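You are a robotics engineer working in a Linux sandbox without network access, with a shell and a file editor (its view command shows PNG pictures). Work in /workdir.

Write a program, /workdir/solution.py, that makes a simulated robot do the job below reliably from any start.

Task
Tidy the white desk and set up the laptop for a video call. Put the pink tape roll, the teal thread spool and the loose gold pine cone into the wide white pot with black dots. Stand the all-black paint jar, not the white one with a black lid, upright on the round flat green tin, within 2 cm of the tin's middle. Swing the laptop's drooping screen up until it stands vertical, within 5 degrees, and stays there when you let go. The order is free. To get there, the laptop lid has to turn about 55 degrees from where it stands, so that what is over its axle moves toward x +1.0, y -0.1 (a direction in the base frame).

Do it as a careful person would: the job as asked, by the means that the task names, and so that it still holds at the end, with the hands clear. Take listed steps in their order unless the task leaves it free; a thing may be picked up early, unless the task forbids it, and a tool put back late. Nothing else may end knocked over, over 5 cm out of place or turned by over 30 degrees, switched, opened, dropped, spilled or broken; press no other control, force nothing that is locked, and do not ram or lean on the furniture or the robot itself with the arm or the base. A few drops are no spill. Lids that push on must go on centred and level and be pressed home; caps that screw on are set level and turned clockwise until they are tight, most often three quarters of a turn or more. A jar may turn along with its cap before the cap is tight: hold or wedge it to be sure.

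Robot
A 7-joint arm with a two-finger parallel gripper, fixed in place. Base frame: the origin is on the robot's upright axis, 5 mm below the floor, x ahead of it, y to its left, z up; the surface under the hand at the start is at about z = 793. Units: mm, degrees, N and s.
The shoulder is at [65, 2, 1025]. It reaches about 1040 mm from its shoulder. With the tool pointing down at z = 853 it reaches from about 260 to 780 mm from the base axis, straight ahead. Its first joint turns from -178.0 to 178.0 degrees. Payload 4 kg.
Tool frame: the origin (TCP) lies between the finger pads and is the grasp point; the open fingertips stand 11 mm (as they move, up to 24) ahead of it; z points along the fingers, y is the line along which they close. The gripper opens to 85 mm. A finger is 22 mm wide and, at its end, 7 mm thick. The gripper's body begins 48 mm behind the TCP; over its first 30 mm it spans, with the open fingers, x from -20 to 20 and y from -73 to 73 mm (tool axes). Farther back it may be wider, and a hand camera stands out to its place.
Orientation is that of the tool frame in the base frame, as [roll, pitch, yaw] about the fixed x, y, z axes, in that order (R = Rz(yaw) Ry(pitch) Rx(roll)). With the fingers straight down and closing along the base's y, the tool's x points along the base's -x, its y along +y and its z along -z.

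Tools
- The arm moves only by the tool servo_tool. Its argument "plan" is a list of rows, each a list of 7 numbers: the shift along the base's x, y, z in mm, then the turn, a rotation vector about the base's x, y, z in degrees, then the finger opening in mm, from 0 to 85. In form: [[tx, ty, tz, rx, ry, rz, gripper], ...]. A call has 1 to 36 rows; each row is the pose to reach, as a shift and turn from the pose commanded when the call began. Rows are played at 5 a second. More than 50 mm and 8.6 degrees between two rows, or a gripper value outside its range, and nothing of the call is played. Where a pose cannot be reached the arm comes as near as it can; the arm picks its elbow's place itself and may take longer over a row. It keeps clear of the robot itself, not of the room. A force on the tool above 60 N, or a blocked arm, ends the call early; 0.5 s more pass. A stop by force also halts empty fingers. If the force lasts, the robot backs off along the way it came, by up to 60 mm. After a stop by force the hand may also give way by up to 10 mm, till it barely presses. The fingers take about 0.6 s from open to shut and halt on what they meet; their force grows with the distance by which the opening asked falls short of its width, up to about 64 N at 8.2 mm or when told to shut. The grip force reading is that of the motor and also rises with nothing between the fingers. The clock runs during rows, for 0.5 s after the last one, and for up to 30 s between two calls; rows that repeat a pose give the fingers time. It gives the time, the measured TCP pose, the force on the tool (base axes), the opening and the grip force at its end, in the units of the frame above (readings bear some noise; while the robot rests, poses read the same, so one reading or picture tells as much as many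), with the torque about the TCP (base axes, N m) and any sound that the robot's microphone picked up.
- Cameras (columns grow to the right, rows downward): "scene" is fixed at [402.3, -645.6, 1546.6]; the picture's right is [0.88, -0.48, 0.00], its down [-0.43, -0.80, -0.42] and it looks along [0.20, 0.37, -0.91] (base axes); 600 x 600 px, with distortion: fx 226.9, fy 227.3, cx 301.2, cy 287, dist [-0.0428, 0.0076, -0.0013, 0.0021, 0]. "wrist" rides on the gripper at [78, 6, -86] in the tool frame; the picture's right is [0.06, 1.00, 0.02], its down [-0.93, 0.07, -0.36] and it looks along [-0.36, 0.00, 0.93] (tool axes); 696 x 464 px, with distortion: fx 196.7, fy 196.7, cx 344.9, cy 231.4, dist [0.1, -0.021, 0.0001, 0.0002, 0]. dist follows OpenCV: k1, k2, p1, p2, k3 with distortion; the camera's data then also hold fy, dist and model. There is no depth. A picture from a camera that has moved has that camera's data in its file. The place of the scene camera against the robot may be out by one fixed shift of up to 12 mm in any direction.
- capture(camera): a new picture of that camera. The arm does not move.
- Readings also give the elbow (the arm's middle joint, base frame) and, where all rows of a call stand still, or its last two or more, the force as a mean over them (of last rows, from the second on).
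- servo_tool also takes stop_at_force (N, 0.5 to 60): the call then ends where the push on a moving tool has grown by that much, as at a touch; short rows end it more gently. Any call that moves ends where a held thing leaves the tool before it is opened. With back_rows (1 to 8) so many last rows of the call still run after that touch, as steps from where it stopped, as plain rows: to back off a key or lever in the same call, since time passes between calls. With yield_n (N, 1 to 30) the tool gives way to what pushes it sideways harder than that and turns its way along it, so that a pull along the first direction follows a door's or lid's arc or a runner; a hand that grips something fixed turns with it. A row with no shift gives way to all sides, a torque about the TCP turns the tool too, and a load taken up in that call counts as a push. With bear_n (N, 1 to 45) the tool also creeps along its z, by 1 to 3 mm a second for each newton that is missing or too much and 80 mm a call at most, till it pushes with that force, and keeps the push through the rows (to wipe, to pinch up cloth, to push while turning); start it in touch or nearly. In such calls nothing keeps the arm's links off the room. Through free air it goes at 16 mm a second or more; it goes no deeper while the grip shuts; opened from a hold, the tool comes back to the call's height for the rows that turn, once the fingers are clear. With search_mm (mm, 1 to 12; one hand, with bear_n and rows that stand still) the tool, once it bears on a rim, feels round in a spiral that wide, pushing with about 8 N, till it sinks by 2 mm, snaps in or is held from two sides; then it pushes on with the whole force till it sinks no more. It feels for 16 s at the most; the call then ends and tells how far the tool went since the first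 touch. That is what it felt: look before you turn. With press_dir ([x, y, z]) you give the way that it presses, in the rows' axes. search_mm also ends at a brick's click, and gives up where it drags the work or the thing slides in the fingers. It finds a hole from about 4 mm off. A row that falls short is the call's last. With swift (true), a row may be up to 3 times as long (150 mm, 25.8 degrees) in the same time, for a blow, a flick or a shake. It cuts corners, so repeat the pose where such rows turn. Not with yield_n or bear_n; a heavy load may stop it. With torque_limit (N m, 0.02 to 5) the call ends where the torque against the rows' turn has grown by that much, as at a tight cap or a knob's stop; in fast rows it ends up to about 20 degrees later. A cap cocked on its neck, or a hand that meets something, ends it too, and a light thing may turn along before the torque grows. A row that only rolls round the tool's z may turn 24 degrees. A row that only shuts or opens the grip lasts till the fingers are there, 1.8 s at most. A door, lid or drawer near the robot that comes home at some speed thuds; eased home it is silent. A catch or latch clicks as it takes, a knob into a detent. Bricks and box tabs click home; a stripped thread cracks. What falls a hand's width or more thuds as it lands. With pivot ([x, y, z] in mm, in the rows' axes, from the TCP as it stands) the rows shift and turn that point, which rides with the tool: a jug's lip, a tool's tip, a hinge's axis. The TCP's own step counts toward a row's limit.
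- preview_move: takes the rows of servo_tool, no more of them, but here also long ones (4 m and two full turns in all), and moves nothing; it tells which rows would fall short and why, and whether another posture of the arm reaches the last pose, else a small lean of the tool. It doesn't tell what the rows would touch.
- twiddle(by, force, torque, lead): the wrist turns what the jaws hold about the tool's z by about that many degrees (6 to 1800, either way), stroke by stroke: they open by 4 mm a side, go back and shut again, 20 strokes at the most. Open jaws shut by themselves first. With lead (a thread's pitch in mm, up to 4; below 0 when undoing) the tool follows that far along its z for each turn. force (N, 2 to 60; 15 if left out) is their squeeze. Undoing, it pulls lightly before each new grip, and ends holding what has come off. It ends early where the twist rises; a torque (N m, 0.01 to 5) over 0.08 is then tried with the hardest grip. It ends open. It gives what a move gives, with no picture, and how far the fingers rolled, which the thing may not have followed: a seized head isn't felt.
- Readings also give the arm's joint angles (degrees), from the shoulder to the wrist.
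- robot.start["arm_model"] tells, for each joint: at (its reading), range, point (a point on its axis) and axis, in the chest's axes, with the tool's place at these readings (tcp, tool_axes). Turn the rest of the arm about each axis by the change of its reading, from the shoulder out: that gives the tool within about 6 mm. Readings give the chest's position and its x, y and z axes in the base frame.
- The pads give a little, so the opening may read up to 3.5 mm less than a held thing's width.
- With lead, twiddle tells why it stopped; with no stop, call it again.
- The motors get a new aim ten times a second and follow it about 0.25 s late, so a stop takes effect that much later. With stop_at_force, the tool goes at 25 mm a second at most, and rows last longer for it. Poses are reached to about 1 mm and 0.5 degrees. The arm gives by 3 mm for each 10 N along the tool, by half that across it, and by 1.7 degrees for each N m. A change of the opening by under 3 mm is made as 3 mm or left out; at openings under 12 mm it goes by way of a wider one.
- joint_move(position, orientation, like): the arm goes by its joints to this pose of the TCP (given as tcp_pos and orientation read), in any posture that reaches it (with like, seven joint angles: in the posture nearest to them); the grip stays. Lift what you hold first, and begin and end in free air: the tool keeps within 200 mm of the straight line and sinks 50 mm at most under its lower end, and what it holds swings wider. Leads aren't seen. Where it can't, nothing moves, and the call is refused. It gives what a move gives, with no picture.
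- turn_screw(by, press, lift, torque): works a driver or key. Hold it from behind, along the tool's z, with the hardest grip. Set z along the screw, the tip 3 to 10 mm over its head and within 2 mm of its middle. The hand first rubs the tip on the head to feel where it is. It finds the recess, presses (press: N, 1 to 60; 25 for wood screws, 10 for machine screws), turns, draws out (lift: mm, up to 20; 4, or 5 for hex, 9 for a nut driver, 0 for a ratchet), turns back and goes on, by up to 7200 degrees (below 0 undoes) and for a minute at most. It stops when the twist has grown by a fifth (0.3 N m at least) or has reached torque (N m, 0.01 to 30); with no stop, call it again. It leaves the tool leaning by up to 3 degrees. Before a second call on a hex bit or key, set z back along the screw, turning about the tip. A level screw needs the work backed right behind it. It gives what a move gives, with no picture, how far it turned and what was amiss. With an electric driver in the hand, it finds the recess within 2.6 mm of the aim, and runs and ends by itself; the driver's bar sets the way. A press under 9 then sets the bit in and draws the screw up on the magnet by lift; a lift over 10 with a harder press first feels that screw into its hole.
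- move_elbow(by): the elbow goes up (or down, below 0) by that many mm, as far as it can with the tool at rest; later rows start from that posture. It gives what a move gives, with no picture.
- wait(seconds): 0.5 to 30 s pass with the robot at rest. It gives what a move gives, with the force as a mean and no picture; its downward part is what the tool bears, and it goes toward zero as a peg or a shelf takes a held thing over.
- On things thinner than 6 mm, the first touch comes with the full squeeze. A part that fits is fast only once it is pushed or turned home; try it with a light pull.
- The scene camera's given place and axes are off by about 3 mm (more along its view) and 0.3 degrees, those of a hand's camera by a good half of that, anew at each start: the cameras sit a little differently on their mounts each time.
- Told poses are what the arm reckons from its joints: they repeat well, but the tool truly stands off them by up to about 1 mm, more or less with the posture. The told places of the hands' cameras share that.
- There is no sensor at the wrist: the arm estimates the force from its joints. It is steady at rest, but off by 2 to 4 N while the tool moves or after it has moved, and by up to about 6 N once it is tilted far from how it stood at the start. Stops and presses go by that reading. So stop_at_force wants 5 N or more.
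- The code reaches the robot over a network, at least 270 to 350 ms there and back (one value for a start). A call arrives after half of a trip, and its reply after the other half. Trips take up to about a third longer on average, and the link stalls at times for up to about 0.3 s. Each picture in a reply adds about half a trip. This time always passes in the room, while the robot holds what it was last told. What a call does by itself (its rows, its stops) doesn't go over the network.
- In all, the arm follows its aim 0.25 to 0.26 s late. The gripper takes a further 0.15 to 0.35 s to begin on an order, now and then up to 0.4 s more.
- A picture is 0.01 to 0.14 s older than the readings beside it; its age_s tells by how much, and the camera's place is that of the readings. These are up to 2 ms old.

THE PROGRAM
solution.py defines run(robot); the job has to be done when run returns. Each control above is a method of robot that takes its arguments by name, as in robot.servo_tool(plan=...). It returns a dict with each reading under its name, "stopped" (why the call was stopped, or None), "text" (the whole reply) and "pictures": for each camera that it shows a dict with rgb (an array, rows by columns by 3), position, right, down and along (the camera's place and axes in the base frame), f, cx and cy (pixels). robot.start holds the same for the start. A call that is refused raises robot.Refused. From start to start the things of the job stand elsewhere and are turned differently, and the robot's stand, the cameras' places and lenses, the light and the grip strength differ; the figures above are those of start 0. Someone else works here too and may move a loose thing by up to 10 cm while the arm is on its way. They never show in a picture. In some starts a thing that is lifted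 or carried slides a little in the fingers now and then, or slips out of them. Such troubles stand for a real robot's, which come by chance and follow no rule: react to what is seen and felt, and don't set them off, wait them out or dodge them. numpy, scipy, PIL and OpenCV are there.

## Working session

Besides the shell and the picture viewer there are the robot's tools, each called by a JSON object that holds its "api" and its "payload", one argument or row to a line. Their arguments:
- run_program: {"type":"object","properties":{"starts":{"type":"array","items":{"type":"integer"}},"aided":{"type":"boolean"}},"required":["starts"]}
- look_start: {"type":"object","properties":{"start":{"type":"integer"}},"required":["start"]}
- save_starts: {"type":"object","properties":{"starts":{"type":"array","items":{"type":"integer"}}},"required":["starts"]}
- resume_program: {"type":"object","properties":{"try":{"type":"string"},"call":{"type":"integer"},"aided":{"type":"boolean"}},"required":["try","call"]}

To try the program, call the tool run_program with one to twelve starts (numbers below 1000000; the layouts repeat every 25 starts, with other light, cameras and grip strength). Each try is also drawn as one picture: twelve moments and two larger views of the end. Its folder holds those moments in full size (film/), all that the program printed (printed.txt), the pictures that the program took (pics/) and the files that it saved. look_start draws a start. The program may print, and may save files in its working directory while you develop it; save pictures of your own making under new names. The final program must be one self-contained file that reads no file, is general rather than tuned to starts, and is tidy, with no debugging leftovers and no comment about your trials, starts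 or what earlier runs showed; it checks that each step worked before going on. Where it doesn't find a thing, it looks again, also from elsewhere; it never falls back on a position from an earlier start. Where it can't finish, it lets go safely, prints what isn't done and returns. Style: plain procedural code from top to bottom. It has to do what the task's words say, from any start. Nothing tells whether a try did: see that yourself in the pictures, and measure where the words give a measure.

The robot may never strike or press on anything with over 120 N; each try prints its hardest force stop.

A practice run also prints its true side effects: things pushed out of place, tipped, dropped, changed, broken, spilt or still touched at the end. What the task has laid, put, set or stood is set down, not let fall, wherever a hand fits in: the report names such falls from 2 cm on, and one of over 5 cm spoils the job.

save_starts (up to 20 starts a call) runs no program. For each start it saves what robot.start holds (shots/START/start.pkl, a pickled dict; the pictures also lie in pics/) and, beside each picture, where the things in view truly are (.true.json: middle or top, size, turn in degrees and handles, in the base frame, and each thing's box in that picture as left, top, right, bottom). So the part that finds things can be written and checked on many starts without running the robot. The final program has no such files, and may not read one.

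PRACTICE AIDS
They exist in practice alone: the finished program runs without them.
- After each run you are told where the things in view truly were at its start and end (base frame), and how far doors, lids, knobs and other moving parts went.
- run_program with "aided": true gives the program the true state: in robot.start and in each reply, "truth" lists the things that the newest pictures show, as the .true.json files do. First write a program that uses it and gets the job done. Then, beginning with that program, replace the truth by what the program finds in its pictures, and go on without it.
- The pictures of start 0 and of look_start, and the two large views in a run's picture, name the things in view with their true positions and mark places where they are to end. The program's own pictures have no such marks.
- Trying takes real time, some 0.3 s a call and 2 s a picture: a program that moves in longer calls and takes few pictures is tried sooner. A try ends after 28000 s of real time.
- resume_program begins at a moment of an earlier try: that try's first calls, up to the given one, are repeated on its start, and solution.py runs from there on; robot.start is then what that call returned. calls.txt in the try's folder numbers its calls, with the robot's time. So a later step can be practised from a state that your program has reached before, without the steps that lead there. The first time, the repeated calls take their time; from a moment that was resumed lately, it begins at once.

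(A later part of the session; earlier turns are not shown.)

{"api": "run_program", "payload": {
  "starts": [700,702,703,704,705,709,710,711,716,717,720,724]
}}

```text
start 700: the program ran to its end; ended at 690 s after 244 calls; force stops 2, the hardest at 64 N; side effects: none; picture: runs/073_start700/film.png
truly, at the start (base frame, mm): paper tape roll middle [416.0, 48.0, 801.0], turned 151.0 degrees; polka dot pot middle [432.0, -683.0, 858.0], turned 84.0 degrees; thread spool middle [372.0, 181.0, 822.0], turned 11.0 degrees; pine cone middle [494.0, 121.0, 826.0], turned 2.0 degrees; chalk paint pot middle [444.0, 203.0, 832.0], turned 153.0 degrees; wax tin middle [546.0, 239.0, 817.0], turned -108.0 degrees; laptop lid middle [636.0, -224.0, 974.0], turned to 35.0 degrees (shut 0.0, open 125.0); note slip middle [403.0, -81.0, 793.0], its own corners [[362.0, -15.0, 793.0], [359.0, -146.0, 793.0], [443.0, -147.0, 793.0], [446.0, -16.0, 793.0]], 100% lying open; laptop middle [610.0, -221.0, 879.0], turned -95.0 degrees; chalk paint pot middle [656.0, 145.0, 832.0], turned -91.0 degrees; note slip middle [400.0, -228.0, 793.0], its own corners [[355.0, -165.0, 793.0], [362.0, -296.0, 793.0], [445.0, -291.0, 793.0], [439.0, -160.0, 793.0]], 100% lying open; laptop riser middle [608.0, -221.0, 831.0], turned -95.0 degrees
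truly, at the end (base frame, mm): paper tape roll middle [445.0, -718.0, 807.0], turned 85.0 degrees; polka dot pot middle [432.0, -683.0, 858.0], turned 84.0 degrees; thread spool middle [455.0, -646.0, 814.0], turned 57.0 degrees; pine cone middle [449.0, -702.0, 848.0], turned -158.0 degrees; chalk paint pot middle [549.0, 238.0, 880.0], turned -77.0 degrees; wax tin middle [546.0, 239.0, 817.0], turned -108.0 degrees; laptop lid middle [739.0, -225.0, 1035.0], turned to 89.7 degrees (shut 0.0, open 125.0); note slip middle [403.0, -81.0, 793.0], its own corners [[362.0, -15.0, 793.0], [359.0, -146.0, 793.0], [443.0, -147.0, 793.0], [446.0, -16.0, 793.0]], 100% lying open; note slip middle [400.0, -228.0, 793.0], its own corners [[355.0, -165.0, 793.0], [362.0, -296.0, 793.0], [445.0, -291.0, 793.0], [439.0, -160.0, 793.0]], 100% lying open; laptop middle [597.0, -222.0, 879.0], turned -91.0 degrees; laptop riser middle [593.0, -221.0, 831.0], turned -91.0 degrees
truly, parts that move: laptop lid turns from 0 (shut) to 125 (open) degrees: 35 at the start, 34.9 to 89.7 on the way, 89.7 at the end; laptop power key slides from 0 (shut) to 3 (open) mm: -0 at the start, -0 to -0 on the way, -0 at the end; arm lamp switch turns from -9 (shut) to 9 (open) degrees: -9 at the start, -9 to -9 on the way, -9 at the end
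All done.

start 702: the program ran to its end; ended at 578 s after 207 calls; force stops 0; side effects: none; picture: runs/073_start702/film.png
truly, at the start (base frame, mm): paper tape roll middle [450.0, 56.0, 778.0], turned -149.0 degrees; polka dot pot middle [378.0, -671.0, 835.0], turned -86.0 degrees; thread spool middle [392.0, 154.0, 799.0], turned 18.0 degrees; pine cone middle [454.0, 129.0, 803.0], turned 57.0 degrees; chalk paint pot middle [396.0, 266.0, 809.0], turned -115.0 degrees; wax tin middle [560.0, 227.0, 794.0], turned -104.0 degrees; laptop lid middle [629.0, -224.0, 948.0], turned to 35.0 degrees (shut 0.0, open 125.0); laptop middle [603.0, -222.0, 854.0], turned -96.0 degrees; note slip middle [404.0, -80.0, 771.0], its own corners [[366.0, -14.0, 770.0], [360.0, -142.0, 770.0], [443.0, -146.0, 771.0], [448.0, -17.0, 770.0]], 100% lying open; note slip middle [398.0, -223.0, 771.0], its own corners [[355.0, -160.0, 770.0], [359.0, -289.0, 770.0], [441.0, -286.0, 771.0], [437.0, -158.0, 771.0]], 100% lying open; acrylic paint bottle middle [825.0, -75.0, 1303.0], turned -125.0 degrees; acrylic paint bottle middle [820.0, -119.0, 1303.0], turned -124.0 degrees; chalk paint pot middle [657.0, 136.0, 809.0], turned -92.0 degrees; chalk paint pot middle [837.0, 6.0, 1292.0], turned -132.0 degrees; acrylic paint bottle middle [822.0, -163.0, 1303.0], turned -85.0 degrees; laptop power key middle [477.0, -389.0, 864.0], slid to -0.0 (shut 0.0, open 3.0)
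truly, at the end (base frame, mm): paper tape roll middle [384.0, -706.0, 784.0], turned 62.0 degrees; polka dot pot middle [379.0, -672.0, 835.0], turned -86.0 degrees; thread spool middle [345.0, -699.0, 799.0], turned -162.0 degrees; pine cone middle [395.0, -690.0, 825.0], turned -7.0 degrees; chalk paint pot middle [564.0, 227.0, 856.0], turned 16.0 degrees; wax tin middle [560.0, 227.0, 794.0], turned -104.0 degrees; laptop lid middle [738.0, -236.0, 1007.0], turned to 88.7 degrees (shut 0.0, open 125.0); note slip middle [404.0, -80.0, 771.0], its own corners [[366.0, -14.0, 770.0], [360.0, -142.0, 770.0], [443.0, -146.0, 771.0], [448.0, -17.0, 770.0]], 100% lying open; note slip middle [398.0, -223.0, 771.0], its own corners [[355.0, -160.0, 770.0], [359.0, -289.0, 770.0], [441.0, -286.0, 771.0], [437.0, -158.0, 771.0]], 100% lying open; laptop middle [603.0, -222.0, 854.0], turned -96.0 degrees
truly, parts that move: laptop lid turns from 0 (shut) to 125 (open) degrees: 35 at the start, 35 to 88.7 on the way, 88.7 at the end; laptop power key slides from 0 (shut) to 3 (open) mm: -0 at the start, -0 to -0 on the way, -0 at the end; arm lamp switch turns from -9 (shut) to 9 (open) degrees: -9 at the start, -9 to -9 on the way, -9 at the end
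All done.

start 703: the program ran to its end; ended at 650 s after 221 calls; force stops 0; side effects: none; picture: runs/073_start703/film.png
truly, at the start (base frame, mm): paper tape roll middle [242.0, 314.0, 793.0], turned -56.0 degrees; polka dot pot middle [819.0, -88.0, 850.0], turned -59.0 degrees; thread spool middle [163.0, 337.0, 814.0], turned 161.0 degrees; pine cone middle [274.0, 414.0, 818.0], turned 12.0 degrees; chalk paint pot middle [106.0, 415.0, 824.0], turned -69.0 degrees; wax tin middle [157.0, 516.0, 809.0], turned -25.0 degrees; laptop lid middle [592.0, 320.0, 963.0], turned to 35.0 degrees (shut 0.0, open 125.0); laptop middle [573.0, 302.0, 869.0], turned -47.0 degrees; laptop riser middle [570.0, 300.0, 823.0], turned -47.0 degrees; note slip middle [332.0, 242.0, 786.0], its own corners [[257.0, 256.0, 785.0], [351.0, 167.0, 785.0], [408.0, 228.0, 786.0], [313.0, 316.0, 785.0]], 100% lying open; note slip middle [438.0, 143.0, 786.0], its own corners [[362.0, 152.0, 785.0], [462.0, 70.0, 785.0], [514.0, 134.0, 786.0], [414.0, 216.0, 786.0]], 100% lying open; laptop power key middle [618.0, 96.0, 880.0], slid to -0.0 (shut 0.0, open 3.0); acrylic paint bottle middle [635.0, 533.0, 1326.0], turned -74.0 degrees; acrylic paint bottle middle [671.0, 505.0, 1326.0], turned -35.0 degrees; acrylic paint bottle middle [606.0, 566.0, 1326.0], turned -75.0 degrees; acrylic paint bottle middle [705.0, 469.0, 1326.0], turned -60.0 degrees
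truly, at the end (base frame, mm): paper tape roll middle [843.0, -91.0, 799.0], turned 174.0 degrees; polka dot pot middle [819.0, -88.0, 850.0], turned -59.0 degrees; pine cone middle [866.0, -91.0, 841.0], turned -157.0 degrees; chalk paint pot middle [157.0, 514.0, 872.0], turned -50.0 degrees; wax tin middle [157.0, 516.0, 809.0], turned -25.0 degrees; laptop lid middle [667.0, 393.0, 1023.0], turned to 87.4 degrees (shut 0.0, open 125.0); note slip middle [332.0, 242.0, 786.0], its own corners [[257.0, 256.0, 785.0], [351.0, 167.0, 785.0], [408.0, 228.0, 786.0], [313.0, 316.0, 785.0]], 100% lying open; note slip middle [438.0, 143.0, 786.0], its own corners [[362.0, 152.0, 785.0], [462.0, 70.0, 785.0], [514.0, 134.0, 786.0], [414.0, 216.0, 786.0]], 100% lying open; laptop middle [571.0, 299.0, 869.0], turned -46.0 degrees; laptop riser middle [568.0, 296.0, 823.0], turned -46.0 degrees; chalk paint pot middle [334.0, 577.0, 824.0], turned -43.0 degrees
truly, parts that move: laptop lid turns from 0 (shut) to 125 (open) degrees: 35 at the start, 35 to 87.4 on the way, 87.4 at the end; laptop power key slides from 0 (shut) to 3 (open) mm: -0 at the start, -0 to -0 on the way, -0 at the end; arm lamp switch turns from -9 (shut) to 9 (open) degrees: -9 at the start, -9 to -9 on the way, -9 at the end
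All done.

start 704: the program ran to its end; ended at 673 s after 251 calls; force stops 0; side effects: none; picture: runs/073_start704/film.png
truly, at the start (base frame, mm): paper tape roll middle [435.0, 172.0, 810.0], turned 179.0 degrees; polka dot pot middle [535.0, -656.0, 869.0], turned -95.0 degrees; thread spool middle [509.0, 210.0, 832.0], turned -107.0 degrees; pine cone middle [508.0, 125.0, 836.0], turned -110.0 degrees; chalk paint pot middle [443.0, 311.0, 842.0], turned 139.0 degrees; wax tin middle [616.0, 279.0, 827.0], turned -83.0 degrees; laptop lid middle [705.0, -185.0, 982.0], turned to 35.0 degrees (shut 0.0, open 125.0)
truly, at the end (base frame, mm): paper tape roll middle [565.0, -683.0, 817.0], turned 86.0 degrees; polka dot pot middle [535.0, -656.0, 869.0], turned -95.0 degrees; thread spool middle [537.0, -624.0, 824.0], turned -101.0 degrees; pine cone middle [519.0, -662.0, 843.0], turned 72.0 degrees; chalk paint pot middle [616.0, 279.0, 891.0], turned -82.0 degrees; wax tin middle [616.0, 279.0, 827.0], turned -83.0 degrees; laptop lid middle [787.0, -189.0, 1044.0], turned to 88.2 degrees (shut 0.0, open 125.0); note slip middle [469.0, -42.0, 803.0], its own corners [[428.0, 25.0, 803.0], [425.0, -107.0, 803.0], [510.0, -108.0, 803.0], [512.0, 24.0, 803.0]], 100% lying open; laptop middle [647.0, -180.0, 886.0], turned -93.0 degrees; note slip middle [467.0, -190.0, 803.0], its own corners [[421.0, -126.0, 803.0], [428.0, -258.0, 803.0], [513.0, -254.0, 803.0], [505.0, -122.0, 803.0]], 100% lying open; laptop riser middle [677.0, -183.0, 839.0], turned -95.0 degrees; chalk paint pot middle [725.0, 188.0, 842.0], turned -91.0 degrees
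truly, parts that move: laptop lid turns from 0 (shut) to 125 (open) degrees: 35 at the start, 34.9 to 88.2 on the way, 88.2 at the end; laptop power key slides from 0 (shut) to 3 (open) mm: -0 at the start, -0 to -0 on the way, -0 at the end; arm lamp switch turns from -9 (shut) to 9 (open) degrees: -9 at the start, -9 to -9 on the way, -9 at the end
All done.

start 705: the program ran to its end; ended at 588 s after 221 calls; force stops 0; side effects: none; picture: runs/073_start705/film.png
truly, at the start (base frame, mm): paper tape roll middle [620.0, 110.0, 814.0], turned 5.0 degrees; polka dot pot middle [587.0, -611.0, 873.0], turned 164.0 degrees; thread spool middle [440.0, 202.0, 836.0], turned 146.0 degrees; pine cone middle [519.0, 187.0, 841.0], turned 34.0 degrees; chalk paint pot middle [430.0, 281.0, 846.0], turned 97.0 degrees; wax tin middle [597.0, 316.0, 831.0], turned -69.0 degrees; laptop lid middle [733.0, -153.0, 992.0], turned to 35.0 degrees (shut 0.0, open 125.0); note slip middle [492.0, -178.0, 807.0], its own corners [[441.0, -117.0, 807.0], [459.0, -250.0, 807.0], [544.0, -238.0, 807.0], [525.0, -106.0, 807.0]], 100% lying open; note slip middle [482.0, -28.0, 807.0], its own corners [[435.0, 36.0, 807.0], [444.0, -98.0, 807.0], [529.0, -92.0, 807.0], [520.0, 41.0, 807.0]], 100% lying open; note slip middle [502.0, -327.0, 807.0], its own corners [[447.0, -271.0, 807.0], [474.0, -401.0, 807.0], [558.0, -384.0, 807.0], [530.0, -253.0, 807.0]], 100% lying open; paper tape roll middle [317.0, -468.0, 868.0], turned -86.0 degrees; laptop middle [707.0, -153.0, 895.0], turned -90.0 degrees
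truly, at the end (base frame, mm): polka dot pot middle [587.0, -611.0, 873.0], turned 164.0 degrees; pine cone middle [614.0, -651.0, 861.0], turned -14.0 degrees; chalk paint pot middle [600.0, 315.0, 896.0], turned -133.0 degrees; wax tin middle [597.0, 316.0, 831.0], turned -69.0 degrees; laptop lid middle [828.0, -153.0, 1054.0], turned to 91.7 degrees (shut 0.0, open 125.0); note slip middle [482.0, -28.0, 807.0], its own corners [[435.0, 36.0, 807.0], [444.0, -98.0, 807.0], [529.0, -92.0, 807.0], [520.0, 41.0, 807.0]], 100% lying open; note slip middle [492.0, -178.0, 807.0], its own corners [[441.0, -117.0, 807.0], [459.0, -250.0, 807.0], [544.0, -238.0, 807.0], [525.0, -106.0, 807.0]], 100% lying open; laptop middle [679.0, -151.0, 895.0], turned -91.0 degrees; laptop riser middle [703.0, -153.0, 846.0], turned -90.0 degrees
truly, parts that move: laptop lid turns from 0 (shut) to 125 (open) degrees: 35 at the start, 34.9 to 91.7 on the way, 91.7 at the end; laptop power key slides from 0 (shut) to 3 (open) mm: -0 at the start, -0 to -0 on the way, -0 at the end; arm lamp switch turns from -9 (shut) to 9 (open) degrees: -9 at the start, -9 to -9 on the way, -9 at the end
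All done.

start 709: the program ran to its end; ended at 777 s after 274 calls; force stops 0; side effects: none; picture: runs/073_start709/film.png
truly, at the start (base frame, mm): paper tape roll middle [394.0, 118.0, 811.0], turned 123.0 degrees; polka dot pot middle [537.0, -611.0, 869.0], turned 177.0 degrees; thread spool middle [419.0, 268.0, 832.0], turned 20.0 degrees; pine cone middle [518.0, 211.0, 837.0], turned -10.0 degrees; chalk paint pot middle [381.0, 349.0, 842.0], turned 55.0 degrees; wax tin middle [506.0, 350.0, 827.0], turned -82.0 degrees; laptop lid middle [699.0, -116.0, 985.0], turned to 35.0 degrees (shut 0.0, open 125.0); note slip middle [445.0, -4.0, 803.0], its own corners [[396.0, 57.0, 803.0], [411.0, -75.0, 803.0], [495.0, -65.0, 803.0], [480.0, 67.0, 803.0]], 100% lying open
truly, at the end (base frame, mm): paper tape roll middle [555.0, -655.0, 817.0], turned 31.0 degrees; polka dot pot middle [540.0, -618.0, 869.0], turned 176.0 degrees; thread spool middle [501.0, -599.0, 823.0], turned 155.0 degrees; pine cone middle [545.0, -590.0, 828.0], turned 162.0 degrees; chalk paint pot middle [506.0, 347.0, 891.0], turned 162.0 degrees; wax tin middle [506.0, 350.0, 827.0], turned -82.0 degrees; laptop lid middle [784.0, -108.0, 1046.0], turned to 89.9 degrees (shut 0.0, open 125.0); note slip middle [445.0, -4.0, 803.0], its own corners [[396.0, 57.0, 803.0], [411.0, -75.0, 803.0], [495.0, -65.0, 803.0], [480.0, 67.0, 803.0]], 100% lying open; laptop middle [641.0, -117.0, 888.0], turned -86.0 degrees; note slip middle [463.0, -152.0, 803.0], its own corners [[409.0, -94.0, 803.0], [433.0, -225.0, 803.0], [516.0, -209.0, 803.0], [492.0, -79.0, 803.0]], 100% lying open
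truly, parts that move: laptop lid turns from 0 (shut) to 125 (open) degrees: 35 at the start, 34.9 to 89.9 on the way, 89.9 at the end; laptop power key slides from 0 (shut) to 3 (open) mm: -0 at the start, -0 to -0 on the way, -0 at the end; arm lamp switch turns from -9 (shut) to 9 (open) degrees: -9 at the start, -9 to -9 on the way, -9 at the end
Trouble with the cone: a move ended early (stopped in row 4: the held thing left the tool; the commanded pose is now the measured one)
All done.

start 710: the program ran to its end; ended at 639 s after 208 calls; force stops 0; side effects: none; picture: runs/073_start710/film.png
truly, at the start (base frame, mm): paper tape roll middle [437.0, 41.0, 700.0], turned -141.0 degrees; polka dot pot middle [398.0, -616.0, 751.0], turned -170.0 degrees; thread spool middle [531.0, 31.0, 719.0], turned 122.0 degrees; pine cone middle [464.0, 132.0, 723.0], turned -101.0 degrees; chalk paint pot middle [442.0, 225.0, 728.0], turned -36.0 degrees; wax tin middle [548.0, 180.0, 714.0], turned -103.0 degrees; laptop lid middle [626.0, -232.0, 852.0], turned to 35.0 degrees (shut 0.0, open 125.0); laptop power key middle [479.0, -370.0, 777.0], slid to -0.0 (shut 0.0, open 3.0); note slip middle [418.0, -216.0, 693.0], its own corners [[383.0, -156.0, 693.0], [379.0, -272.0, 693.0], [453.0, -276.0, 693.0], [458.0, -159.0, 694.0]], 100% lying open; laptop middle [604.0, -228.0, 768.0], turned -100.0 degrees; paper tape roll middle [223.0, -437.0, 746.0], turned -96.0 degrees; note slip middle [404.0, -345.0, 693.0], its own corners [[365.0, -288.0, 693.0], [368.0, -405.0, 694.0], [442.0, -403.0, 693.0], [439.0, -286.0, 693.0]], 100% lying open; laptop riser middle [602.0, -227.0, 726.0], turned -100.0 degrees; note slip middle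 [433.0, -87.0, 693.0], its own corners [[402.0, -25.0, 693.0], [389.0, -140.0, 693.0], [463.0, -149.0, 693.0], [476.0, -33.0, 693.0]], 100% lying open; acrylic paint bottle middle [794.0, -272.0, 1178.0], turned -103.0 degrees; bead jar middle [500.0, -481.0, 738.0], turned -82.0 degrees
truly, at the end (base frame, mm): polka dot pot middle [399.0, -617.0, 751.0], turned -170.0 degrees; chalk paint pot middle [549.0, 179.0, 771.0], turned 84.0 degrees; wax tin middle [550.0, 181.0, 714.0], turned -103.0 degrees; laptop lid middle [722.0, -243.0, 906.0], turned to 90.8 degrees (shut 0.0, open 125.0); note slip middle [433.0, -87.0, 693.0], its own corners [[402.0, -25.0, 693.0], [389.0, -140.0, 693.0], [463.0, -149.0, 693.0], [476.0, -33.0, 693.0]], 100% lying open; note slip middle [418.0, -216.0, 693.0], its own corners [[383.0, -156.0, 693.0], [379.0, -272.0, 693.0], [453.0, -276.0, 693.0], [458.0, -159.0, 694.0]], 100% lying open; laptop middle [595.0, -227.0, 768.0], turned -97.0 degrees; laptop riser middle [594.0, -227.0, 726.0], turned -97.0 degrees; chalk paint pot middle [676.0, 92.0, 728.0], turned -96.0 degrees
truly, parts that move: laptop lid turns from 0 (shut) to 125 (open) degrees: 35 at the start, 35 to 90.8 on the way, 90.8 at the end; laptop power key slides from 0 (shut) to 3 (open) mm: -0 at the start, -0 to -0 on the way, -0 at the end; left under-shelf basket slides from 0 (shut) to 149 (open) mm: 0 at the start, 0 to 0 on the way, 0 at the end; arm lamp switch turns from -9 (shut) to 9 (open) degrees: -9 at the start, -9 to -9 on the way, -9 at the end
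All done.

start 711: the program ran to its end; ended at 774 s after 257 calls; force stops 0; side effects: none; picture: runs/073_start711/film.png
truly, at the start (base frame, mm): paper tape roll middle [416.0, 34.0, 734.0], turned 73.0 degrees; polka dot pot middle [485.0, -623.0, 787.0], turned -63.0 degrees; thread spool middle [487.0, 50.0, 754.0], turned 106.0 degrees; pine cone middle [529.0, 96.0, 758.0], turned 43.0 degrees; chalk paint pot middle [455.0, 149.0, 763.0], turned 83.0 degrees; wax tin middle [576.0, 228.0, 749.0], turned -106.0 degrees; laptop lid middle [659.0, -204.0, 894.0], turned to 35.0 degrees (shut 0.0, open 125.0)
truly, at the end (base frame, mm): paper tape roll middle [496.0, -659.0, 755.0], turned -108.0 degrees; polka dot pot middle [486.0, -623.0, 787.0], turned -63.0 degrees; thread spool middle [529.0, -629.0, 760.0], turned -4.0 degrees; pine cone middle [466.0, -604.0, 750.0], turned -92.0 degrees; chalk paint pot middle [577.0, 226.0, 807.0], turned -137.0 degrees; wax tin middle [576.0, 228.0, 749.0], turned -106.0 degrees; laptop lid middle [764.0, -212.0, 950.0], turned to 89.2 degrees (shut 0.0, open 125.0); note slip middle [443.0, -76.0, 727.0], its own corners [[405.0, -15.0, 727.0], [405.0, -136.0, 727.0], [482.0, -136.0, 727.0], [482.0, -15.0, 727.0]], 100% lying open; note slip middle [443.0, -211.0, 727.0], its own corners [[400.0, -153.0, 727.0], [408.0, -273.0, 727.0], [485.0, -268.0, 727.0], [477.0, -148.0, 727.0]], 100% lying open; laptop middle [635.0, -202.0, 806.0], turned -94.0 degrees; laptop riser middle [634.0, -202.0, 762.0], turned -94.0 degrees; chalk paint pot middle [674.0, 136.0, 763.0], turned -90.0 degrees
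truly, parts that move: laptop lid turns from 0 (shut) to 125 (open) degrees: 35 at the start, 35 to 89.2 on the way, 89.2 at the end; laptop power key slides from 0 (shut) to 3 (open) mm: -0 at the start, -0 to -0 on the way, -0 at the end; left under-shelf basket slides from 0 (shut) to 154 (open) mm: 0 at the start, 0 to 0 on the way, 0 at the end; arm lamp switch turns from -9 (shut) to 9 (open) degrees: -9 at the start, -9 to -9 on the way, -9 at the end
Trouble with the tape: it isn't in the fingers
All done.

start 716: the program ran to its end; ended at 617 s after 217 calls; force stops 0; side effects: none; picture: runs/073_start716/film.png
truly, at the start (base frame, mm): paper tape roll middle [395.0, 152.0, 809.0], turned 104.0 degrees; polka dot pot middle [520.0, -631.0, 867.0], turned -81.0 degrees; thread spool middle [482.0, 141.0, 830.0], turned 179.0 degrees; pine cone middle [471.0, 214.0, 834.0], turned -127.0 degrees; chalk paint pot middle [381.0, 312.0, 840.0], turned 135.0 degrees; wax tin middle [514.0, 380.0, 825.0], turned 1.0 degrees; laptop lid middle [685.0, -117.0, 980.0], turned to 35.0 degrees (shut 0.0, open 125.0); laptop power key middle [548.0, -301.0, 895.0], slid to -0.0 (shut 0.0, open 3.0); note slip middle [448.0, -141.0, 801.0], its own corners [[397.0, -81.0, 801.0], [415.0, -212.0, 801.0], [498.0, -201.0, 801.0], [481.0, -70.0, 801.0]], 100% lying open; note slip middle [457.0, -288.0, 801.0], its own corners [[403.0, -232.0, 801.0], [429.0, -361.0, 801.0], [512.0, -344.0, 801.0], [485.0, -215.0, 801.0]], 100% lying open; laptop middle [659.0, -117.0, 885.0], turned -90.0 degrees; paper tape roll middle [274.0, -427.0, 861.0], turned -86.0 degrees; laptop riser middle [655.0, -117.0, 838.0], turned -90.0 degrees; bead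 jar middle [572.0, -422.0, 853.0], turned -66.0 degrees; computer mouse middle [482.0, -440.0, 819.0], turned -83.0 degrees; note slip middle [438.0, 6.0, 801.0], its own corners [[392.0, 69.0, 801.0], [400.0, -62.0, 801.0], [485.0, -57.0, 801.0], [476.0, 75.0, 801.0]], 100% lying open
truly, at the end (base frame, mm): polka dot pot middle [521.0, -633.0, 867.0], turned -81.0 degrees; chalk paint pot middle [515.0, 379.0, 889.0], turned -95.0 degrees; wax tin middle [514.0, 380.0, 825.0], turned 1.0 degrees; laptop lid middle [776.0, -117.0, 1042.0], turned to 89.4 degrees (shut 0.0, open 125.0); note slip middle [438.0, 6.0, 801.0], its own corners [[392.0, 69.0, 801.0], [400.0, -62.0, 801.0], [485.0, -57.0, 801.0], [476.0, 75.0, 801.0]], 100% lying open; note slip middle [448.0, -141.0, 801.0], its own corners [[397.0, -81.0, 801.0], [415.0, -212.0, 801.0], [498.0, -201.0, 801.0], [481.0, -70.0, 801.0]], 100% lying open; laptop middle [634.0, -117.0, 885.0], turned -90.0 degrees; laptop riser middle [632.0, -117.0, 838.0], turned -90.0 degrees
truly, parts that move: laptop lid turns from 0 (shut) to 125 (open) degrees: 35 at the start, 35 to 89.4 on the way, 89.4 at the end; laptop power key slides from 0 (shut) to 3 (open) mm: -0 at the start, -0 to -0 on the way, -0 at the end; arm lamp switch turns from -9 (shut) to 9 (open) degrees: -9 at the start, -9 to -9 on the way, -9 at the end
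All done.

start 717: the program ran to its end; ended at 700 s after 248 calls; force stops 0; side effects: none; picture: runs/073_start717/film.png
truly, at the start (base frame, mm): paper tape roll middle [442.0, 67.0, 812.0], turned -40.0 degrees; polka dot pot middle [455.0, -673.0, 871.0], turned 87.0 degrees; thread spool middle [380.0, 173.0, 834.0], turned 125.0 degrees; pine cone middle [524.0, 139.0, 838.0], turned -169.0 degrees; chalk paint pot middle [430.0, 234.0, 844.0], turned -161.0 degrees; wax tin middle [585.0, 258.0, 829.0], turned -82.0 degrees; laptop lid middle [663.0, -205.0, 989.0], turned to 35.0 degrees (shut 0.0, open 125.0); note slip middle [423.0, -204.0, 805.0], its own corners [[379.0, -138.0, 805.0], [382.0, -272.0, 805.0], [467.0, -269.0, 805.0], [464.0, -136.0, 805.0]], 100% lying open; note slip middle [429.0, -55.0, 805.0], its own corners [[390.0, 14.0, 805.0], [384.0, -119.0, 805.0], [469.0, -123.0, 805.0], [475.0, 10.0, 805.0]], 100% lying open; laptop power key middle [506.0, -375.0, 903.0], slid to -0.0 (shut 0.0, open 3.0); laptop middle [637.0, -202.0, 892.0], turned -96.0 degrees; laptop riser middle [634.0, -202.0, 844.0], turned -96.0 degrees; note slip middle [417.0, -353.0, 805.0], its own corners [[368.0, -291.0, 805.0], [381.0, -423.0, 805.0], [466.0, -415.0, 805.0], [453.0, -282.0, 805.0]], 100% lying open
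truly, at the end (base frame, mm): polka dot pot middle [455.0, -673.0, 871.0], turned 87.0 degrees; chalk paint pot middle [587.0, 256.0, 893.0], turned -40.0 degrees; wax tin middle [585.0, 258.0, 829.0], turned -82.0 degrees; laptop lid middle [739.0, -208.0, 1051.0], turned to 88.7 degrees (shut 0.0, open 125.0); note slip middle [429.0, -55.0, 805.0], its own corners [[390.0, 14.0, 805.0], [384.0, -119.0, 805.0], [469.0, -123.0, 805.0], [475.0, 10.0, 805.0]], 100% lying open; laptop middle [598.0, -198.0, 892.0], turned -94.0 degrees; note slip middle [423.0, -204.0, 805.0], its own corners [[379.0, -138.0, 805.0], [382.0, -272.0, 805.0], [467.0, -269.0, 805.0], [464.0, -136.0, 805.0]], 100% lying open; laptop riser middle [621.0, -200.0, 844.0], turned -94.0 degrees
truly, parts that move: laptop lid turns from 0 (shut) to 125 (open) degrees: 35 at the start, 34.9 to 88.7 on the way, 88.7 at the end; laptop power key slides from 0 (shut) to 3 (open) mm: -0 at the start, -0 to -0 on the way, -0 at the end; arm lamp switch turns from -9 (shut) to 9 (open) degrees: -9 at the start, -9 to -9 on the way, -9 at the end
All done.

start 720: the program ran to its end; ended at 672 s after 208 calls; force stops 0; side effects: none; picture: runs/073_start720/film.png
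truly, at the start (base frame, mm): paper tape roll middle [377.0, 113.0, 706.0], turned 69.0 degrees; polka dot pot middle [526.0, -541.0, 758.0], turned 82.0 degrees; thread spool middle [338.0, 150.0, 725.0], turned 43.0 degrees; pine cone middle [450.0, 103.0, 729.0], turned -141.0 degrees; chalk paint pot middle [394.0, 232.0, 734.0], turned 99.0 degrees; wax tin middle [504.0, 270.0, 720.0], turned -96.0 degrees; laptop lid middle [627.0, -135.0, 858.0], turned to 35.0 degrees (shut 0.0, open 125.0); chalk paint pot middle [788.0, 95.0, 1173.0], turned -125.0 degrees; acrylic paint bottle middle [785.0, 21.0, 1185.0], turned -117.0 degrees; bead jar middle [789.0, 189.0, 1176.0], turned -85.0 degrees; left under-shelf basket middle [737.0, 166.0, 1382.0], slid to 0.0 (shut 0.0, open 150.0); acrylic paint bottle middle [786.0, -19.0, 1185.0], turned -117.0 degrees
truly, at the end (base frame, mm): polka dot pot middle [527.0, -541.0, 758.0], turned 82.0 degrees; chalk paint pot middle [503.0, 269.0, 777.0], turned -132.0 degrees; wax tin middle [504.0, 270.0, 720.0], turned -96.0 degrees; laptop lid middle [724.0, -127.0, 912.0], turned to 90.8 degrees (shut 0.0, open 125.0); note slip middle [406.0, -30.0, 699.0], its own corners [[364.0, 25.0, 699.0], [374.0, -91.0, 699.0], [448.0, -85.0, 699.0], [438.0, 31.0, 699.0]], 100% lying open; note slip middle [417.0, -160.0, 699.0], its own corners [[371.0, -108.0, 699.0], [389.0, -224.0, 699.0], [463.0, -213.0, 699.0], [445.0, -97.0, 700.0]], 100% lying open; laptop middle [595.0, -135.0, 773.0], turned -87.0 degrees; laptop riser middle [601.0, -136.0, 732.0], turned -89.0 degrees; chalk paint pot middle [611.0, 193.0, 734.0], turned -85.0 degrees
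truly, parts that move: laptop lid turns from 0 (shut) to 125 (open) degrees: 35 at the start, 35 to 90.8 on the way, 90.8 at the end; left under-shelf basket slides from 0 (shut) to 150 (open) mm: 0 at the start, 0 to 0 on the way, 0 at the end; laptop power key slides from 0 (shut) to 3 (open) mm: -0 at the start, -0 to -0 on the way, -0 at the end; arm lamp switch turns from -9 (shut) to 9 (open) degrees: -9 at the start, -9 to -9 on the way, -9 at the end
All done.

start 724: the program ran to its end; ended at 577 s after 202 calls; force stops 0; side effects: none; picture: runs/073_start724/film.png
truly, at the start (base frame, mm): paper tape roll middle [458.0, 49.0, 735.0], turned 37.0 degrees; polka dot pot middle [505.0, -631.0, 788.0], turned 7.0 degrees; thread spool middle [477.0, 145.0, 754.0], turned -39.0 degrees; pine cone middle [560.0, 64.0, 758.0], turned 123.0 degrees; chalk paint pot middle [480.0, 244.0, 763.0], turned -100.0 degrees; wax tin middle [593.0, 164.0, 750.0], turned 18.0 degrees; laptop lid middle [702.0, -199.0, 894.0], turned to 35.0 degrees (shut 0.0, open 125.0)
truly, at the end (base frame, mm): polka dot pot middle [507.0, -631.0, 788.0], turned 6.0 degrees; chalk paint pot middle [595.0, 164.0, 807.0], turned 21.0 degrees; wax tin middle [593.0, 164.0, 750.0], turned 18.0 degrees; laptop lid middle [804.0, -202.0, 949.0], turned to 90.4 degrees (shut 0.0, open 125.0); note slip middle [486.0, -73.0, 728.0], its own corners [[448.0, -13.0, 728.0], [448.0, -132.0, 728.0], [524.0, -132.0, 728.0], [525.0, -13.0, 728.0]], 100% lying open; note slip middle [486.0, -207.0, 728.0], its own corners [[444.0, -150.0, 728.0], [452.0, -269.0, 728.0], [528.0, -264.0, 728.0], [520.0, -144.0, 728.0]], 100% lying open; laptop middle [673.0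, -198.0, 807.0], turned -92.0 degrees; laptop riser middle [670.0, -198.0, 763.0], turned -92.0 degrees; chalk paint pot middle [714.0, 138.0, 763.0], turned -90.0 degrees
truly, parts that move: laptop lid turns from 0 (shut) to 125 (open) degrees: 35 at the start, 35 to 90.4 on the way, 90.4 at the end; laptop power key slides from 0 (shut) to 3 (open) mm: -0 at the start, -0 to -0 on the way, -0 at the end; left under-shelf basket slides from 0 (shut) to 153 (open) mm: 0 at the start, 0 to 0 on the way, 0 at the end; arm lamp switch turns from -9 (shut) to 9 (open) degrees: -9 at the start, -9 to -9 on the way, -9 at the end
All done.
```

```bash
cd /workdir; md5sum solution.py; ls runs | tail -15; ls runs/073_start703*/ ; ls runs/073_start703*/pics | tail -12
```

```text
9300729919e071eda2836fa51de489c9  solution.py
071_start622
071_start623
072_start612
073_start700
073_start702
073_start703
073_start704
073_start705
073_start709
073_start710
073_start711
073_start716
073_start717
073_start720
073_start724
calls.txt
film
film.png
pics
printed.txt
solution.py
243_wrist.json
243_wrist.png
251_wrist.json
251_wrist.png
254_wrist.json
254_wrist.png
257_wrist.json
257_wrist.png
261_wrist.json
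261_wrist.png
264_wrist.json
264_wrist.png
```

```bash
cd /workdir; for s in 703 705 710 716 717 720 724; do echo "== $s"; ls runs/073_start$s/pics/*.png | tail -8 | xargs -n1 basename | tr '\n' ' '; echo; tail -12 runs/073_start$s/printed.txt; done
```

```text
== 703
231_wrist.png 235_wrist.png 243_wrist.png 251_wrist.png 254_wrist.png 257_wrist.png 261_wrist.png 264_wrist.png 
All done.
== 705
235_wrist.png 239_wrist.png 246_wrist.png 255_wrist.png 257_wrist.png 260_wrist.png 262_wrist.png 264_wrist.png 
All done.
== 710
219_wrist.png 223_wrist.png 230_wrist.png 239_wrist.png 242_wrist.png 246_wrist.png 248_wrist.png 250_wrist.png 
All done.
== 716
229_wrist.png 232_wrist.png 240_wrist.png 248_wrist.png 252_wrist.png 255_wrist.png 257_wrist.png 259_wrist.png 
All done.
== 717
263_wrist.png 266_wrist.png 274_wrist.png 282_wrist.png 286_wrist.png 289_wrist.png 291_wrist.png 293_wrist.png 
All done.
== 720
220_wrist.png 223_wrist.png 231_wrist.png 240_wrist.png 243_wrist.png 247_wrist.png 249_wrist.png 251_wrist.png 
All done.
== 724
211_wrist.png 215_wrist.png 222_wrist.png 231_wrist.png 233_wrist.png 236_wrist.png 238_wrist.png 240_wrist.png 
All done.
```

```bash
cd /workdir; cat runs/073_start703/pics/254_wrist.json; tail -30 runs/073_start703/calls.txt | cut -c1-200; cat endpot.py
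```

```text
{"position": [471.6, 34.4, 1386.5], "right": [0.5993, -0.8006, 0.0039], "down": [-0.7685, -0.5766, -0.2775], "along": [0.2245, 0.1633, -0.9607], "f": 275.8, "cx": 343.4, "cy": 230.5, "fy": 276.3, "dist": [0.0528, -0.0307, 0.0006, 0.001, 0], "model": "radial", "age_s": 0.017}176 562.1 s joint_move
177 562.4 s capture
178 574.0 s servo_tool
179 575.2 s servo_tool
180 575.5 s capture
181 577.0 s servo_tool
182 582.5 s servo_tool
183 584.1 s servo_tool
184 585.6 s servo_tool
185 587.0 s servo_tool
186 589.0 s servo_tool
187 591.0 s servo_tool
188 591.3 s capture
189 593.3 s servo_tool
190 595.2 s servo_tool
191 596.6 s servo_tool
192 599.1 s servo_tool
193 604.8 s servo_tool
194 615.1 s joint_move
195 615.5 s capture
196 620.6 s servo_tool
197 630.2 s joint_move
198 630.5 s capture
199 635.8 s servo_tool
200 636.5 s capture
201 642.2 s servo_tool
202 642.9 s capture
203 646.1 s servo_tool
204 649.2 s joint_move
205 649.6 s capture
# crops the pot and the jar from the last survey of each try
from lib import *
import sys
ims=[]
for f in sorted(glob.glob('runs/%s_*/dump.pkl'%sys.argv[1])):
    D=pickle.load(open(f,'rb')); ks=[i for i,d in enumerate(D) if 'survey' in d['who'] and 'look_into_pot' not in d['who']]
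    d=D[ks[-4]]; v=view_of(d); u,w=project(v,d['job']['things']['pot']['middle'][None])[0].astype(int)
    im=np.float32(bgr(v)); im=np.uint8(np.clip(im*230/np.percentile(im,97),0,255)); im=cv2.copyMakeBorder(im,80,80,80,80,0)[w+20:w+140,u+15:u+165]
    im=cv2.resize(im,None,fx=2.4,fy=2.4,interpolation=cv2.INTER_CUBIC); cv2.putText(im,f.split('start')[1].split('/')[0],(5,22),0,.7,(0,0,255),2); ims.append(im)
grid(ims,4,'v/a.png')
```

```bash
cd /workdir; cat > endpot2.py <<'E'
import sys,glob,cv2,numpy as np
run=sys.argv[1]; k=int(sys.argv[2]); starts=sys.argv[3:]
ims=[]
for s in starts:
    f=sorted(glob.glob('runs/%s_start%s/pics/*_wrist.png'%(run,s)))[k]
    im=np.float32(cv2.imread(f)); im=np.uint8(np.clip(im*235/np.percentile(im,97),0,255))
    im=cv2.resize(im,(696,464))
    cv2.putText(im,s,(5,22),0,.7,(0,0,255),2); ims.append(im)
while len(ims)%2: ims.append(np.zeros_like(ims[0]))
cv2.imwrite('v/a.png',np.vstack([np.hstack(ims[i:i+2]) for i in range(0,len(ims),2)]))
E
python3 endpot2.py 073 -4 703 705 710 716 717 720 724
```

```text
(no output)
```

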